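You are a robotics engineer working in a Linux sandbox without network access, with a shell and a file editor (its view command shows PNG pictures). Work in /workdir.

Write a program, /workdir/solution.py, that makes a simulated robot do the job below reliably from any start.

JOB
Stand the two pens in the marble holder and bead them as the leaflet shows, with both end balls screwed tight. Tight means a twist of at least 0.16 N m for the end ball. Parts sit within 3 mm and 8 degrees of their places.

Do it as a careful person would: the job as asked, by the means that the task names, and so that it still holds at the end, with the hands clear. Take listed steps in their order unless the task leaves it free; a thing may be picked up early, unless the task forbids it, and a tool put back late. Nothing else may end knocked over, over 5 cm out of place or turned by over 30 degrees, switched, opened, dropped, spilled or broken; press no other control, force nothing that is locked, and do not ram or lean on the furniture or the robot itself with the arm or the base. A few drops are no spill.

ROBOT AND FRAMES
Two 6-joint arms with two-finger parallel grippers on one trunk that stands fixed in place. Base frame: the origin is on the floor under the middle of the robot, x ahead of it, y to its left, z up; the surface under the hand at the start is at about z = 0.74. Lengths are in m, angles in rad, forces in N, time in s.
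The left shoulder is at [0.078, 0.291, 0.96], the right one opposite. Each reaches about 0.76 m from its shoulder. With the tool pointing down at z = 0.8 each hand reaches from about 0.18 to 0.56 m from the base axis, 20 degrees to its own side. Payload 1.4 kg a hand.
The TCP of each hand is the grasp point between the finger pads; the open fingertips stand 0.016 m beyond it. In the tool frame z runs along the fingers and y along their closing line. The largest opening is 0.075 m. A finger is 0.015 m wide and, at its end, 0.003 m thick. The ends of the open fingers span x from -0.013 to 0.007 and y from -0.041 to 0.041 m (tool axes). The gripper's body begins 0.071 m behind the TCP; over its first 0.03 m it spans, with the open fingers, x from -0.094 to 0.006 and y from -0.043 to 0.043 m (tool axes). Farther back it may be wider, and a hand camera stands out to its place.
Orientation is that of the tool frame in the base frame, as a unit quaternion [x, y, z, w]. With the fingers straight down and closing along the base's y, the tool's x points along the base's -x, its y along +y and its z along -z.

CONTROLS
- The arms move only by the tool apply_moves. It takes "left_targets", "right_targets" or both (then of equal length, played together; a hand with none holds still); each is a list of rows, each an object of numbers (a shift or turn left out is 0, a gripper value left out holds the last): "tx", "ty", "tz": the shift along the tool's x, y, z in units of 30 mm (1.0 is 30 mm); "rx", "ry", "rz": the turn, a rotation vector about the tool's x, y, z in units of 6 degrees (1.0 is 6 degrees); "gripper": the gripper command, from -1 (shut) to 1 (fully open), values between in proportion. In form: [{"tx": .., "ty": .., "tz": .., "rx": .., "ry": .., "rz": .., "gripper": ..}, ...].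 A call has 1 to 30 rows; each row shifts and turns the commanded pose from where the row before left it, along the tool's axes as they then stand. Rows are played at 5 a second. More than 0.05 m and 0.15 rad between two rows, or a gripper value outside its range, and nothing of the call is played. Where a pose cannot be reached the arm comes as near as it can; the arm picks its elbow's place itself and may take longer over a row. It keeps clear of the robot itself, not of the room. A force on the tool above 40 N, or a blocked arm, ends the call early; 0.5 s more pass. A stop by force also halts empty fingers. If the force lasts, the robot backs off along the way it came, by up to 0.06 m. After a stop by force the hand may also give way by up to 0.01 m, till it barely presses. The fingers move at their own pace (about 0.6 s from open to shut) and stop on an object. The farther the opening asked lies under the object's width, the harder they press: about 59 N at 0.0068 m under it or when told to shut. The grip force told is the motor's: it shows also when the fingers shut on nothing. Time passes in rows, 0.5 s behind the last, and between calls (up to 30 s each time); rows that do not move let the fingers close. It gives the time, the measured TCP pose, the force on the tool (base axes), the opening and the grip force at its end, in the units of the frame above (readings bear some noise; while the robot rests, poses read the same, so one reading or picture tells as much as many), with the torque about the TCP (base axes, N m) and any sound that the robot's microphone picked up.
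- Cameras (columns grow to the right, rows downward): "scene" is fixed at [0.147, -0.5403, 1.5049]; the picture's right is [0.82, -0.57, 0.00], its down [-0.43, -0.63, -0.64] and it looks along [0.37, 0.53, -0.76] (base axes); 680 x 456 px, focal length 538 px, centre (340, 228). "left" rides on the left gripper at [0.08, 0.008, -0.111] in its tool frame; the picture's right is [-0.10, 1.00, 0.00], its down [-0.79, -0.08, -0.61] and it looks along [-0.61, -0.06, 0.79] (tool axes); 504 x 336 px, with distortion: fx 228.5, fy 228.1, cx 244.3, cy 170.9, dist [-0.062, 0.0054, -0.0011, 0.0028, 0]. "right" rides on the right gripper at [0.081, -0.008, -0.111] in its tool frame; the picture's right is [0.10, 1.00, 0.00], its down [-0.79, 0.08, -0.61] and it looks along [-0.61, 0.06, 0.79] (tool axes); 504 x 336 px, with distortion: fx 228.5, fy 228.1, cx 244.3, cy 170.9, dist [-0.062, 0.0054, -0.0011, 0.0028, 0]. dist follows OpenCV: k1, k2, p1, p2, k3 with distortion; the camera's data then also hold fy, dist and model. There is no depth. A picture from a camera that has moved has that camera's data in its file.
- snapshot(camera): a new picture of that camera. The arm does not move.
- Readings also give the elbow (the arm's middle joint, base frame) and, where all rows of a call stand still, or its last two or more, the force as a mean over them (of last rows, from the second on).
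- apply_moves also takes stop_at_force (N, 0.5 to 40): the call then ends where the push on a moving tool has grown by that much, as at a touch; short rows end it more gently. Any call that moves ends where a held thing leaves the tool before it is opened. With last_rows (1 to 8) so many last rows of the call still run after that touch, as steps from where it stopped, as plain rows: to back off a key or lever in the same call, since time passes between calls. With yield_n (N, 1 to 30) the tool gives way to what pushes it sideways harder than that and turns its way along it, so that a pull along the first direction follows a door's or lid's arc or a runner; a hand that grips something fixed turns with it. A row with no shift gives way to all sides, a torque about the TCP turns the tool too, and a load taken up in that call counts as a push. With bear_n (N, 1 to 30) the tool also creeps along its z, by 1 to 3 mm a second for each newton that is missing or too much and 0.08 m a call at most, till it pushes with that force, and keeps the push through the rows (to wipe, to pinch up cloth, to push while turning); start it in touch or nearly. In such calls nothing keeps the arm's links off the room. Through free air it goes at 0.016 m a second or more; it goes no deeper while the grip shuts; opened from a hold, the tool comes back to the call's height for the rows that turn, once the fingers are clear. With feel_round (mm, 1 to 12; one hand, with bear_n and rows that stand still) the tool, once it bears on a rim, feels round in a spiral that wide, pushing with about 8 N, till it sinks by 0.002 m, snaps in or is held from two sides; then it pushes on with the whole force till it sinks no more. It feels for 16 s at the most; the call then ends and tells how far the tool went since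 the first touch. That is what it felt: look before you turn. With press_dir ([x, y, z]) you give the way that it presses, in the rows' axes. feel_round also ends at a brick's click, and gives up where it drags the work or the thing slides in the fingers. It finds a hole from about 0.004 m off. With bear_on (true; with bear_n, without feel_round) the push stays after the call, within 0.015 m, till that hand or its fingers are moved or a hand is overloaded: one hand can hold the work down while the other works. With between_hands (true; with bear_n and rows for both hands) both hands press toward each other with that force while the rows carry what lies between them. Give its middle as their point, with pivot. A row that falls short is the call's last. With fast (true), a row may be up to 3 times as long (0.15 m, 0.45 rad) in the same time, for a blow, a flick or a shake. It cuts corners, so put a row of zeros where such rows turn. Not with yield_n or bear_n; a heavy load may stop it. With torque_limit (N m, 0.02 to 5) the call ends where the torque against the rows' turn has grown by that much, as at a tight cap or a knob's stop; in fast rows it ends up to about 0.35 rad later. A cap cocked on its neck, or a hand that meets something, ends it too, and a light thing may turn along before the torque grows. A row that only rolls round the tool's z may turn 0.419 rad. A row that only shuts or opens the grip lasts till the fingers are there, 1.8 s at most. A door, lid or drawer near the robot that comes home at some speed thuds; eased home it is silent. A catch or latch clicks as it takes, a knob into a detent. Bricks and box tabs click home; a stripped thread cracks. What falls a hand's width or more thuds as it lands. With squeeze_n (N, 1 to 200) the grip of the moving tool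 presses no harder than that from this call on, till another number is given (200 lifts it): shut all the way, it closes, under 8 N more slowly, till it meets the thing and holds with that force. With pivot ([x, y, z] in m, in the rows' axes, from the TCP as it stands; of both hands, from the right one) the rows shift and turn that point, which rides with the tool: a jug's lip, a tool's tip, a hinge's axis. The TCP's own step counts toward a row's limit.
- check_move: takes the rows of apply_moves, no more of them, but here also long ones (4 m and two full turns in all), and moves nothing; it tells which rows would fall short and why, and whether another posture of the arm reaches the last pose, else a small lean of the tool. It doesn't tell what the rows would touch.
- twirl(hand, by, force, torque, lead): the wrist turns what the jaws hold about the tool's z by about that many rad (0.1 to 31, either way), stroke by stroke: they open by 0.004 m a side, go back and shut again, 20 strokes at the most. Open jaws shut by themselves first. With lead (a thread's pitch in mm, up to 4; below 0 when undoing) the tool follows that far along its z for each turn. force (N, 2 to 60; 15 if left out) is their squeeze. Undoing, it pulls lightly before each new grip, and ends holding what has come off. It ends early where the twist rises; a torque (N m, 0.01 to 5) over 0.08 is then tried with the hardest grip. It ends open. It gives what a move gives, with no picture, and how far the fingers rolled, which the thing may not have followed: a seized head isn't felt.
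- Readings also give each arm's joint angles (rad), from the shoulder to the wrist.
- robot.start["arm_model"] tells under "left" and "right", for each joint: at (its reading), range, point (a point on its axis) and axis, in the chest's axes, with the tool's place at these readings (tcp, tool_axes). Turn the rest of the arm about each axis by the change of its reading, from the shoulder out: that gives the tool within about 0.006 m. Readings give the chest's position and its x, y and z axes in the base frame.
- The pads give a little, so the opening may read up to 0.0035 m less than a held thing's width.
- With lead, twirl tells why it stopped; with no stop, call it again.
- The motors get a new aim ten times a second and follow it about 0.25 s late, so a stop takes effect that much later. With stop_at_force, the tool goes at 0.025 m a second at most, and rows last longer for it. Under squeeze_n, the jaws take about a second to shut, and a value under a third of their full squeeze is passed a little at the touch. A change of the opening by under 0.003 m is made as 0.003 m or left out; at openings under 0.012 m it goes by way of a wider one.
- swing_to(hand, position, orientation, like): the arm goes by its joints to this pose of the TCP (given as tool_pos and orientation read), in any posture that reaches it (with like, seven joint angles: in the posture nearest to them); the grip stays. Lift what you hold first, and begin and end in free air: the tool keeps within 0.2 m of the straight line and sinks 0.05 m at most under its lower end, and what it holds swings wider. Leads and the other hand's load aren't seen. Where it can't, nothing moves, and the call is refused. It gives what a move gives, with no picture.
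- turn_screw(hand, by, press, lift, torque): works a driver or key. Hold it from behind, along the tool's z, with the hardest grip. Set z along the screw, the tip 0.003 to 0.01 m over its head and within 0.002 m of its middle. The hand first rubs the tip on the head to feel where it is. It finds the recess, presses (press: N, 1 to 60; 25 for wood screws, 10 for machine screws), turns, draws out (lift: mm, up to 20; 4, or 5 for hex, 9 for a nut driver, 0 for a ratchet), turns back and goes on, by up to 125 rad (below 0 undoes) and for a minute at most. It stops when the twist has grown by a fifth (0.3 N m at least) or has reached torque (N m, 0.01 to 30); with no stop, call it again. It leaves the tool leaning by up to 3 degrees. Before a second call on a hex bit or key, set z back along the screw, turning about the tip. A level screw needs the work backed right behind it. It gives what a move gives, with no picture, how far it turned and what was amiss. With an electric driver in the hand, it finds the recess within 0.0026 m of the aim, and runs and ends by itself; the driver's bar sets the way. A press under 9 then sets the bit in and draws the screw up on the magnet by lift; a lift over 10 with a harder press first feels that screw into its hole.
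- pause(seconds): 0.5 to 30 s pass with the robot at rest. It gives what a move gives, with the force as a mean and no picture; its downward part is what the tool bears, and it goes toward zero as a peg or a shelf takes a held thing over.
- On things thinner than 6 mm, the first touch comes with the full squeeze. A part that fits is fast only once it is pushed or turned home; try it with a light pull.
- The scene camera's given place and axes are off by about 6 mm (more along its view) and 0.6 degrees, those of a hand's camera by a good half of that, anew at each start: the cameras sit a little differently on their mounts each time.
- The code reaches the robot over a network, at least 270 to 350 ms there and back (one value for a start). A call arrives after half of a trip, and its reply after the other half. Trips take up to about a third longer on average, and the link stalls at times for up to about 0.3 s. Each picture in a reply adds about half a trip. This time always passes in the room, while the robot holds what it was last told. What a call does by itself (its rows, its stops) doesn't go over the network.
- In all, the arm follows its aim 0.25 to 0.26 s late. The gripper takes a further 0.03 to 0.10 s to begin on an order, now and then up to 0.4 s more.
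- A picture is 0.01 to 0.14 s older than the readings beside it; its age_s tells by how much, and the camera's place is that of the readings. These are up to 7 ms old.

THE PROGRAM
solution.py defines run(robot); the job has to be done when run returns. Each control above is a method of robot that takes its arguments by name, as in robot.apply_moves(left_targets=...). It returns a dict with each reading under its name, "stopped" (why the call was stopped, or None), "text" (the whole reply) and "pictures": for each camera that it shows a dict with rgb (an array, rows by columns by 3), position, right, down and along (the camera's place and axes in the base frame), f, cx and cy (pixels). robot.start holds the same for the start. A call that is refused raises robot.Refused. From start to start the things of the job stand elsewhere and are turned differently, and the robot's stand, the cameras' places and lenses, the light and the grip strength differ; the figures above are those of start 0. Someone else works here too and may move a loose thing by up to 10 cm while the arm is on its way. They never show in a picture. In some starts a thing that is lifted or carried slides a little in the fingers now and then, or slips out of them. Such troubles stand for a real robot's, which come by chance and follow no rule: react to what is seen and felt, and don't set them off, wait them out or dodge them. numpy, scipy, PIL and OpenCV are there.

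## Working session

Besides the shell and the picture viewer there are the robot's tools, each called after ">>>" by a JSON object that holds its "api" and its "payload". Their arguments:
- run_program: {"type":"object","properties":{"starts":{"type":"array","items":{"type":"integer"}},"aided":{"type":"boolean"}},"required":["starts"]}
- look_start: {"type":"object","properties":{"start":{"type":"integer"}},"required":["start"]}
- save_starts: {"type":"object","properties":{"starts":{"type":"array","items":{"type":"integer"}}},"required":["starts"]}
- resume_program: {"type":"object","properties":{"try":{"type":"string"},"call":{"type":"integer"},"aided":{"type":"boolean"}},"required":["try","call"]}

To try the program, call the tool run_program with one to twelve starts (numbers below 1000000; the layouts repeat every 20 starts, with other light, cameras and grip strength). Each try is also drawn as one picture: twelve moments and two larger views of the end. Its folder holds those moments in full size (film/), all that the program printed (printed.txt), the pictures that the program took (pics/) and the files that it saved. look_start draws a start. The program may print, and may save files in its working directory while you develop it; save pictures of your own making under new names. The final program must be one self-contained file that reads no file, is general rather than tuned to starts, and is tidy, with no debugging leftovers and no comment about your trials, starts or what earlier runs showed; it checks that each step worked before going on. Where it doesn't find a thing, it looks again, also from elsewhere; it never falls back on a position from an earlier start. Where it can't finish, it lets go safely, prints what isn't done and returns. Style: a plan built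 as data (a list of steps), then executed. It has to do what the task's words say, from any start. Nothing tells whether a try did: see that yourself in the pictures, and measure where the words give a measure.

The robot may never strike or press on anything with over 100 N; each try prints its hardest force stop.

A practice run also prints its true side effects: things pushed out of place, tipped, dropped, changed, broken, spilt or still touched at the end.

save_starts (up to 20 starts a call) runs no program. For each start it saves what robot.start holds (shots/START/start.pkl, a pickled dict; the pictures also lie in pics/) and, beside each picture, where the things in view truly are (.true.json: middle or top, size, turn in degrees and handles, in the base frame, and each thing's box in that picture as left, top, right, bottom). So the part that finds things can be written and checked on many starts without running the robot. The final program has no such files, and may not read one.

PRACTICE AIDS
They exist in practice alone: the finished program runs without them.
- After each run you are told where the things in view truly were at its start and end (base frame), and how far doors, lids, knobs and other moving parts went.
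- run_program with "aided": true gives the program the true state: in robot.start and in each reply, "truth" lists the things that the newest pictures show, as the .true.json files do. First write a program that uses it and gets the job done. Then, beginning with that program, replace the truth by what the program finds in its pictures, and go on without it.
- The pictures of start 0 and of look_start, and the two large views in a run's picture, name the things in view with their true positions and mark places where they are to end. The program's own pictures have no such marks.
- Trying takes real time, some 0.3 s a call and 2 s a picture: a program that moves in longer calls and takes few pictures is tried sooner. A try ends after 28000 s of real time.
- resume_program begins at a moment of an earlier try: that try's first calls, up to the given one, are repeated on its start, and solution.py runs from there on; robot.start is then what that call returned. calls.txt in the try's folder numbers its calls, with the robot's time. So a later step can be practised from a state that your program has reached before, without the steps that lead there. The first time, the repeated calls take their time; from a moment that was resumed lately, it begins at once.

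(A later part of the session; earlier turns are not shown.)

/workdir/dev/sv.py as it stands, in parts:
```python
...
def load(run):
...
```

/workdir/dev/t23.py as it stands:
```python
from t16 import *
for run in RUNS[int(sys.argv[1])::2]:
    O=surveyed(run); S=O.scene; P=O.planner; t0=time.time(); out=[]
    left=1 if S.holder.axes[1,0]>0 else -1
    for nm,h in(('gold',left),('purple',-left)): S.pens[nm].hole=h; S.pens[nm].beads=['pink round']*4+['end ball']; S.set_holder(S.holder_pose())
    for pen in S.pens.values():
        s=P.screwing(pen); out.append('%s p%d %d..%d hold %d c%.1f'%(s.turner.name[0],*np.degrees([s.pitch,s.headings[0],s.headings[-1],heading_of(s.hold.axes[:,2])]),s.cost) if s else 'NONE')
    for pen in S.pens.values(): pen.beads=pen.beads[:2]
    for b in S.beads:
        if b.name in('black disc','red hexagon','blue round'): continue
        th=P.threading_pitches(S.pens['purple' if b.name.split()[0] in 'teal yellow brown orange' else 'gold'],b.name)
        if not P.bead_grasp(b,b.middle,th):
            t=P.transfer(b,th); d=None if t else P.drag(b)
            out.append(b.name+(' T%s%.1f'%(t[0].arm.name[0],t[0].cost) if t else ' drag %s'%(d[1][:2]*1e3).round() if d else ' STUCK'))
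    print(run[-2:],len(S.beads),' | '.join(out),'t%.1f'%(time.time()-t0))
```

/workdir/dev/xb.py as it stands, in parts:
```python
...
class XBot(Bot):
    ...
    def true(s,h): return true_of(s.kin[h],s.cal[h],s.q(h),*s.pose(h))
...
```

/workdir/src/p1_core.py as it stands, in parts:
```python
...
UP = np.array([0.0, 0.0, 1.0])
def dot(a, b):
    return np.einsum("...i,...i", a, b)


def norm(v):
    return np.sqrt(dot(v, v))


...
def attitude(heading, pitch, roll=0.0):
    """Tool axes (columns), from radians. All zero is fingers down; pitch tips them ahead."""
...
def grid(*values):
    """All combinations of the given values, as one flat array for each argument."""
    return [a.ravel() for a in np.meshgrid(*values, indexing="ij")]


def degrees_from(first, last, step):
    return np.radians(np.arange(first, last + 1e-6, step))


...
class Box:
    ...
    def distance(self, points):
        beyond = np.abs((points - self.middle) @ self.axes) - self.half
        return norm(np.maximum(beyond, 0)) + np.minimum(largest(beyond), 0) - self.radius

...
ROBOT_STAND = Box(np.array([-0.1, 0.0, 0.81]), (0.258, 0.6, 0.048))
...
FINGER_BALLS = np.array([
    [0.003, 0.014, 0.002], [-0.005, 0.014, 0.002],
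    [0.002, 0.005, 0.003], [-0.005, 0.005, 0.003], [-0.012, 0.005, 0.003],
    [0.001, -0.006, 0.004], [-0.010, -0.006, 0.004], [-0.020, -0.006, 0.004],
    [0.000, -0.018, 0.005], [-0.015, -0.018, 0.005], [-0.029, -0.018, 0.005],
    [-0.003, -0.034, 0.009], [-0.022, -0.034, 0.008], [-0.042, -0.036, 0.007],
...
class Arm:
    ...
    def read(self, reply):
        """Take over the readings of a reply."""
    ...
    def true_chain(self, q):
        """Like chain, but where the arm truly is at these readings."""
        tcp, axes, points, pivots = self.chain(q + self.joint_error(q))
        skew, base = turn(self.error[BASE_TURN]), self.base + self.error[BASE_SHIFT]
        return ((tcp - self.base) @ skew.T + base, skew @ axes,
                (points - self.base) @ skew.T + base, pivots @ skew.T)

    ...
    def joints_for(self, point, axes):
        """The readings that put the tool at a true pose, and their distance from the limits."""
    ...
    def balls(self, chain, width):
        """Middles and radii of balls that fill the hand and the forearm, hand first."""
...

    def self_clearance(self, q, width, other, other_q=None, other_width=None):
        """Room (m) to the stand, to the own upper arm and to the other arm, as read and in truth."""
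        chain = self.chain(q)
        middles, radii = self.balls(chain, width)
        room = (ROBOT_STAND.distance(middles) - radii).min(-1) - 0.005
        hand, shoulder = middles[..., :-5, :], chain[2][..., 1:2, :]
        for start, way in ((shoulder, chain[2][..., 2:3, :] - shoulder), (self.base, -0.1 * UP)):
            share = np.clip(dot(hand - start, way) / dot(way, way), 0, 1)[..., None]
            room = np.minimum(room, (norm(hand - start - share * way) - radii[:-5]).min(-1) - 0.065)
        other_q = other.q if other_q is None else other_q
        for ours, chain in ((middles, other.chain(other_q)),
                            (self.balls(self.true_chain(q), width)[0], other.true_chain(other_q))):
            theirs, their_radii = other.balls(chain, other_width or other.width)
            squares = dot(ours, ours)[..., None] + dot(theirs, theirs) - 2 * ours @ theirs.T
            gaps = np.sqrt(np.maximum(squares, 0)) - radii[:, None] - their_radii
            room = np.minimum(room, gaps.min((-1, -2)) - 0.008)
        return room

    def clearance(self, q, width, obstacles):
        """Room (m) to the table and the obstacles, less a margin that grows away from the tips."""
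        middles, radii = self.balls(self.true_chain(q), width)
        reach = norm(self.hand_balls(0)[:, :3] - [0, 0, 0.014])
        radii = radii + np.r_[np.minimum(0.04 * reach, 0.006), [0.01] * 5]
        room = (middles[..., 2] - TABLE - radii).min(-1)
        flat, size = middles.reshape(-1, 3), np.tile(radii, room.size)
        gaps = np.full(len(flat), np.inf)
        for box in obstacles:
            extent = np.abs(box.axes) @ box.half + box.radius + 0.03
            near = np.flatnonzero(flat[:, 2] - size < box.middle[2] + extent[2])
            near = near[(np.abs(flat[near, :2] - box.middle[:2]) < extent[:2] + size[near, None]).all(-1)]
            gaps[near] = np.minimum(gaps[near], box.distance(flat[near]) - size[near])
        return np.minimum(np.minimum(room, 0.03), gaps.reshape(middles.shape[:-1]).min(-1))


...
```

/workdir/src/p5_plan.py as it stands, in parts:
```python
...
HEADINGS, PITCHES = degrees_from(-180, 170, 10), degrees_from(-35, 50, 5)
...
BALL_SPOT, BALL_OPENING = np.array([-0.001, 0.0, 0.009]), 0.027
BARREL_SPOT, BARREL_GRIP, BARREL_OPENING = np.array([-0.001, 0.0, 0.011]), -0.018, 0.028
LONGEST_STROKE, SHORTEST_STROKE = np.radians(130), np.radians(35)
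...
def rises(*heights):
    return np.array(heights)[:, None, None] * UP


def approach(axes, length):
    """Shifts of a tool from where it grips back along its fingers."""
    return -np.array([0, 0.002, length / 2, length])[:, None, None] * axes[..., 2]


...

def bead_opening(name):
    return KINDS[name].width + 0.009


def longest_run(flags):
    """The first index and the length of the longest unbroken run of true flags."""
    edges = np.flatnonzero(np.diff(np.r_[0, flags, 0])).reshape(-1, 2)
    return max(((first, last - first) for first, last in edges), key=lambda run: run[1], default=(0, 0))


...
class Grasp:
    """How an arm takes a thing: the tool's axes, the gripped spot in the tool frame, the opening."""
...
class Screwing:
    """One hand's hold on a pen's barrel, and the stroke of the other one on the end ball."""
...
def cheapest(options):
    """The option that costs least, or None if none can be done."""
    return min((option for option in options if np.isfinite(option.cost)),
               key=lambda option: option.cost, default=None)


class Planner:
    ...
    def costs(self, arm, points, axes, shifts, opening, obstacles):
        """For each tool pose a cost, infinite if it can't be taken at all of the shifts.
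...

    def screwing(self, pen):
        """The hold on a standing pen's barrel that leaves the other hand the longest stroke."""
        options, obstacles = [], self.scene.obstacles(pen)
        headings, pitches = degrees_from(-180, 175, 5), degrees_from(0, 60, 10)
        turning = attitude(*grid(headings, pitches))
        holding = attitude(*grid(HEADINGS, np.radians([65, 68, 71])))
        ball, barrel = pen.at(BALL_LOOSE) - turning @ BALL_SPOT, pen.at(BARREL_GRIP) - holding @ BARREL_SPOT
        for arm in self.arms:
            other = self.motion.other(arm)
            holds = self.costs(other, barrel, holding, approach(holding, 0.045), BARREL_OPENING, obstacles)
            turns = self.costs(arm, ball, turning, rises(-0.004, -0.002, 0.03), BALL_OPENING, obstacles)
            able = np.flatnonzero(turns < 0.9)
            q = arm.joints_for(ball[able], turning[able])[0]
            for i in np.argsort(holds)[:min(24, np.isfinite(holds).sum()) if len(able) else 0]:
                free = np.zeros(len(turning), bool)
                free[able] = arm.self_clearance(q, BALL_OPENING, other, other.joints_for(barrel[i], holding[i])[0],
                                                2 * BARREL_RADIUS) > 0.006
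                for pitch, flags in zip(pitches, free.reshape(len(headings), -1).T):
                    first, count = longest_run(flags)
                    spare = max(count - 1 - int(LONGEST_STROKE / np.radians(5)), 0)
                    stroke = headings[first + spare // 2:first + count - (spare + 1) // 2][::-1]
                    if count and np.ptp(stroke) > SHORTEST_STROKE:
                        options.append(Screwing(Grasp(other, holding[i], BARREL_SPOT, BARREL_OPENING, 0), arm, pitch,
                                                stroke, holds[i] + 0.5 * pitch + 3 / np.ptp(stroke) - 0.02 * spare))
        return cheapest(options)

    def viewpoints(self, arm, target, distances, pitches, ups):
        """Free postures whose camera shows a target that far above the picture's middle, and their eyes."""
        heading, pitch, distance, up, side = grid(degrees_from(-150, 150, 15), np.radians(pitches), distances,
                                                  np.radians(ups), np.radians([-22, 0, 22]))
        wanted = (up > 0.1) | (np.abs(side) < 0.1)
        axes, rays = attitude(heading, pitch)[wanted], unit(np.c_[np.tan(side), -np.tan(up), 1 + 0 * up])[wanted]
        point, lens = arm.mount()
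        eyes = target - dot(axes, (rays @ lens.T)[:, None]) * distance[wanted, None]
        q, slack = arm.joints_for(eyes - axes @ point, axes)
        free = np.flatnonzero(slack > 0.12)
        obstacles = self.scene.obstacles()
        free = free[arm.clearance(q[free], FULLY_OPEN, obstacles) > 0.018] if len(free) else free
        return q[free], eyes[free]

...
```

```bash
cd /workdir; python3 - <<'E'
import re
p='src/p1_core.py'; s=open(p).read()
old=s[s.index("    def self_clearance("):s.index("    def clearance(")]
new='''    def self_clearance(self, q, width, other, other_q=None, other_width=None):
        """Room (m) to the stand, to the own upper arm and to the other arm.

        The robot itself goes by the readings, so the hands' bodies also keep apart as read.
        """
        chain = self.chain(q)
        middles, radii = self.balls(chain, width)
        room = (ROBOT_STAND.distance(middles) - radii).min(-1) - 0.005
        hand, shoulder = middles[..., :-5, :], chain[2][..., 1:2, :]
        for start, way in ((shoulder, chain[2][..., 2:3, :] - shoulder), (self.base, -0.1 * UP)):
            share = np.clip(dot(hand - start, way) / dot(way, way), 0, 1)[..., None]
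            room = np.minimum(room, (norm(hand - start - share * way) - radii[:-5]).min(-1) - 0.065)
        other_q = other.q if other_q is None else other_q
        for ours, chain, first in ((middles, other.chain(other_q), 2 * len(FINGER_BALLS)),
                                   (self.balls(self.true_chain(q), width)[0], other.true_chain(other_q), 0)):
            theirs, their_radii = (part[first:] for part in other.balls(chain, other_width or other.width))
            ours = ours[..., first:, :]
            squares = dot(ours, ours)[..., None] + dot(theirs, theirs) - 2 * ours @ theirs.T
            gaps = np.sqrt(np.maximum(squares, 0)) - radii[first:, None] - their_radii
            margins = np.where(radii[first:, None] + their_radii > 0.025, 0.008, 0.002)
            room = np.minimum(room, (gaps - margins).min((-1, -2)))
        return room

'''
s=s.replace(old,new); open(p,'w').write(s)
p='src/p5_plan.py'; s=open(p).read()
old=s[s.index("    def screwing("):s.index("    def viewpoints(")]
new='''    def screwing(self, pen):
        """The hold on a standing pen's barrel that leaves the other hand the longest stroke."""
        options, obstacles = [], self.scene.obstacles(pen)
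        headings, pitches = degrees_from(-180, 175, 5), degrees_from(0, 60, 10)
        turning, (heading, slope) = attitude(*grid(headings, pitches)), grid(HEADINGS, HOLD_PITCHES)
        holding, along = attitude(heading, slope), barrel_grip(slope)
        ball, barrel = pen.at(BALL_LOOSE) - turning @ BALL_SPOT, pen.at(along[:, None]) - holding @ BARREL_SPOT
        for arm in self.arms:
            other = self.motion.other(arm)
            holds = self.costs(other, barrel, holding, approach(holding, 0.045), BARREL_OPENING, obstacles)
            holds += 3 * (HOLD_PITCHES.max() - slope)
            turns = self.costs(arm, ball, turning, rises(-0.004, -0.002, 0.03), BALL_OPENING, obstacles)
            able = np.flatnonzero(turns < 0.9)
            q = arm.joints_for(ball[able], turning[able])[0]
            for i in np.argsort(holds)[:min(30, np.isfinite(holds).sum()) if len(able) else 0]:
                free = np.zeros(len(turning), bool)
                free[able] = arm.self_clearance(q, BALL_OPENING, other, other.joints_for(barrel[i], holding[i])[0],
                                                2 * BARREL_RADIUS) > 0.001
                for pitch, flags in zip(pitches, free.reshape(len(headings), -1).T):
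                    first, count = longest_run(flags)
                    spare = max(count - 1 - int(LONGEST_STROKE / np.radians(5)), 0)
                    stroke = headings[first + spare // 2:first + count - (spare + 1) // 2][::-1]
                    if count and np.ptp(stroke) > SHORTEST_STROKE:
                        options.append(Screwing(Grasp(other, holding[i], BARREL_SPOT, BARREL_OPENING, 0), arm, pitch,
                                                stroke, holds[i] + 0.5 * pitch + 3 / np.ptp(stroke) - 0.02 * spare))
        return cheapest(options)

'''
s=s.replace(old,new)
s=s.replace('''BARREL_SPOT, BARREL_GRIP, BARREL_OPENING = np.array([-0.001, 0.0, 0.011]), -0.018, 0.028''','''BARREL_SPOT, BARREL_OPENING, HOLD_PITCHES = np.array([-0.001, 0.0, 0.0115]), 0.026, degrees_from(66, 74, 4)''')
s=s.replace('''def bead_opening(name):''','''def barrel_grip(pitch):
    """Where along a standing pen to hold it, so that the fingers stay under the lowest bead."""
    return -0.017 + 0.043 * (pitch - HOLD_PITCHES[0])


def bead_opening(name):''')
open(p,'w').write(s)
E
cd dev; (python3 t23.py 0 > ../tmp/a.txt &  python3 t23.py 1 > ../tmp/b.txt; wait); sort ../tmp/a.txt ../tmp/b.txt
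```

```text
40 14 l p29 29..-100 hold 59 c1.6 | l p50 20..-90 hold 50 c2.0 t3.9
41 14 l p10 29..-100 hold 20 c1.2 | r p20 100..-29 hold -10 c1.5 t5.5
42 14 l p20 25..-105 hold 20 c1.5 | r p20 95..-35 hold 0 c1.4 t5.6
43 14 r p50 80..-25 hold -70 c2.3 | r p29 90..-35 hold -80 c1.8 t3.3
44 14 r p50 80..-20 hold -59 c2.2 | r p40 100..-29 hold -59 c1.7 t3.6
45 14 r p10 65..-65 hold -20 c1.0 | NONE | white disc Tl0.0 | teal round Tl0.0 | brown barrel Tl0.0 | end ball Tl0.0 t4.1
46 14 l p50 10..-80 hold 40 c2.3 | l p59 5..-80 hold 90 c3.1 t3.2
47 14 r p29 95..-35 hold -10 c1.5 | r p50 85..-35 hold -59 c1.9 t3.3
48 14 l p40 20..-80 hold 40 c2.1 | l p50 5..-65 hold 29 c2.9 t3.6
49 14 l p0 25..-105 hold 50 c1.1 | l p10 20..-110 hold 20 c1.1 t6.8
50 14 r p29 100..-29 hold -80 c1.8 | r p10 105..-25 hold -70 c1.5 | green melon Tr0.4 t8.7
51 14 r p50 95..-20 hold -50 c1.9 | r p29 70..-14 hold 0 c2.3 t3.8
52 14 r p10 100..-29 hold -40 c1.3 | r p10 90..-40 hold 10 c1.5 t5.9
53 14 l p0 25..-105 hold 20 c0.9 | l p20 35..-95 hold 50 c1.4 t5.5
54 14 l p10 40..-90 hold 59 c1.2 | l p29 35..-90 hold 20 c1.6 t4.6
55 14 l p0 29..-100 hold 40 c1.0 | l p10 35..-95 hold 40 c1.1 t6.8
56 14 l p50 5..-80 hold 29 c2.5 | l p50 5..-75 hold 50 c2.8 t3.1
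57 14 r p29 95..-35 hold -50 c1.5 | r p20 90..-40 hold 0 c1.4 t3.6
58 14 r p40 95..-35 hold -70 c1.9 | r p29 85..-45 hold 0 c1.6 | end ball STUCK t4.3
59 14 r p59 70..-20 hold -80 c2.7 | r p50 75..-29 hold -59 c2.2 | end ball STUCK t5.0
```

```bash
cd /workdir; ls shots/15 shots/15/pics; python3 - <<'E'
import json,glob
f=sorted(glob.glob('/workdir/shots/15/pics/*scene*.true.json'))[0]
print(json.dumps(json.load(open(f)))[:1200])
for k in range(20):
    f=sorted(glob.glob(f'/workdir/shots/{k}/pics/*.true.json')); T=[t for g in f for t in (lambda j:j if isinstance(j,list) else j.get('things',[]))(json.load(open(g))) if 'holder' in t['name']]
    print(k,T[0]['centre'] if T else None,T[0].get('yaw') if T else None,end=' | ')
E
```

```text
shots/15:
pics
start.pkl

shots/15/pics:
000_left.json
000_left.png
000_left.true.json
000_right.json
000_right.png
000_right.true.json
000_scene.json
000_scene.png
000_scene.true.json
{"time_s": 0.0, "things": [{"name": "marble pen holder", "centre": [0.409, 0.103, 0.768], "size": [0.13, 0.06, 0.056], "yaw": 165.0, "tilt": 0, "foot_top_z": [0.74, 0.796], "box": [290, 197, 376, 252]}, {"name": "beadable pen", "centre": [0.243, 0.059, 0.758], "size": [0.011, 0.011, 0.162], "yaw": -179.0, "tilt": 90, "foot_top_z": [0.751, 0.764], "box": [224, 237, 251, 306]}, {"name": "round bead", "centre": [0.329, -0.202, 0.748], "size": [0.018, 0.018, 0.016], "yaw": -45.0, "tilt": 0, "foot_top_z": [0.74, 0.756], "box": [348, 384, 363, 399]}, {"name": "disc bead", "centre": [0.365, 0.272, 0.759], "size": [0.017, 0.017, 0.008], "yaw": -99.0, "tilt": 0, "foot_top_z": [0.755, 0.763]}, {"name": "melon bead", "centre": [0.203, -0.068, 0.748], "size": [0.02, 0.02, 0.016], "yaw": -79.0, "tilt": 0, "foot_top_z": [0.74, 0.756], "box": [222, 334, 237, 349]}, {"name":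 "disc bead", "centre": [0.291, -0.079, 0.759], "size": [0.017, 0.017, 0.008], "yaw": -88.0, "tilt": 0, "foot_top_z": [0.755, 0.763], "box": [289, 319, 302, 330]}, {"name": "round bead", "centre": [0.202, 0.044, 0.748], "size": [0.018, 0.018, 0.016], "yaw": 85.0, "tilt": 0, "foot_top_z": [0.74, 0.756], "box": [206, 281, 218, 29
0 [0.501, -0.004, 0.768] 142.0 | 1 [0.445, 0.016, 0.768] 82.0 | 2 [0.446, -0.009, 0.768] -56.0 | 3 [0.544, -0.061, 0.768] -172.0 | 4 [0.512, -0.012, 0.768] 0.0 | 5 [0.501, -0.267, 0.768] -37.0 | 6 [0.576, -0.003, 0.768] -84.0 | 7 [0.54, -0.057, 0.768] 178.0 | 8 [0.577, 0.052, 0.768] 150.0 | 9 [0.381, 0.04, 0.768] -77.0 | 10 [0.432, -0.02, 0.768] 4.0 | 11 [0.525, -0.013, 0.768] -73.0 | 12 [0.436, -0.062, 0.768] -48.0 | 13 [0.452, 0.067, 0.768] 178.0 | 14 [0.491, 0.083, 0.768] -46.0 | 15 [0.409, 0.103, 0.768] 165.0 | 16 [0.572, 0.026, 0.768] -92.0 | 17 [0.491, -0.057, 0.768] -77.0 | 18 [0.509, -0.056, 0.768] -80.0 | 19 [0.609, -0.064, 0.768] -137.0 | 
```

>>> {"api": "look_start", "payload": {"start": 18}}

```text
clock: 0.0
left_tool_pos: [0.3066, 0.1324, 1.0064]
left_orientation: [0.001, 1.0, -0.002, -0.001]
left_wrist_force: [-0.4, -0.8, -0.6]
left_wrist_torque: [0.02, 0.01, -0.01]
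left_gripper_width: 0.0749
left_grasp_force: 0.0
left_joint angles: [0.522, 0.248, 0.0, 1.44, 1.452, 1.567, 0.52]
left_elbow: [0.1341, 0.258, 1.2159]
right_tool_pos: [0.2618, -0.4563, 0.9754]
right_orientation: [0.001, 1.0, -0.005, 0.0]
right_wrist_force: [-0.7, -0.2, 0.3]
right_wrist_torque: [-0.04, 0.02, 0.01]
right_gripper_width: 0.0749
right_grasp_force: 0.1
right_joint angles: [-0.562, 0.068, 0.0, 1.773, 1.295, 1.58, -0.559]
right_elbow: [0.0921, -0.32, 1.2229]
chest position: [0.0001, -0.0, 0.96]
chest axes: [[1.0, -0.0004, 0.0], [0.0004, 1.0, 0.0], [0.0, 0.0, 1.0]]
pictures: runs/032_start18/pics/000_scene.png, runs/032_start18/pics/000_right.png, runs/032_start18/pics/000_left.png
```

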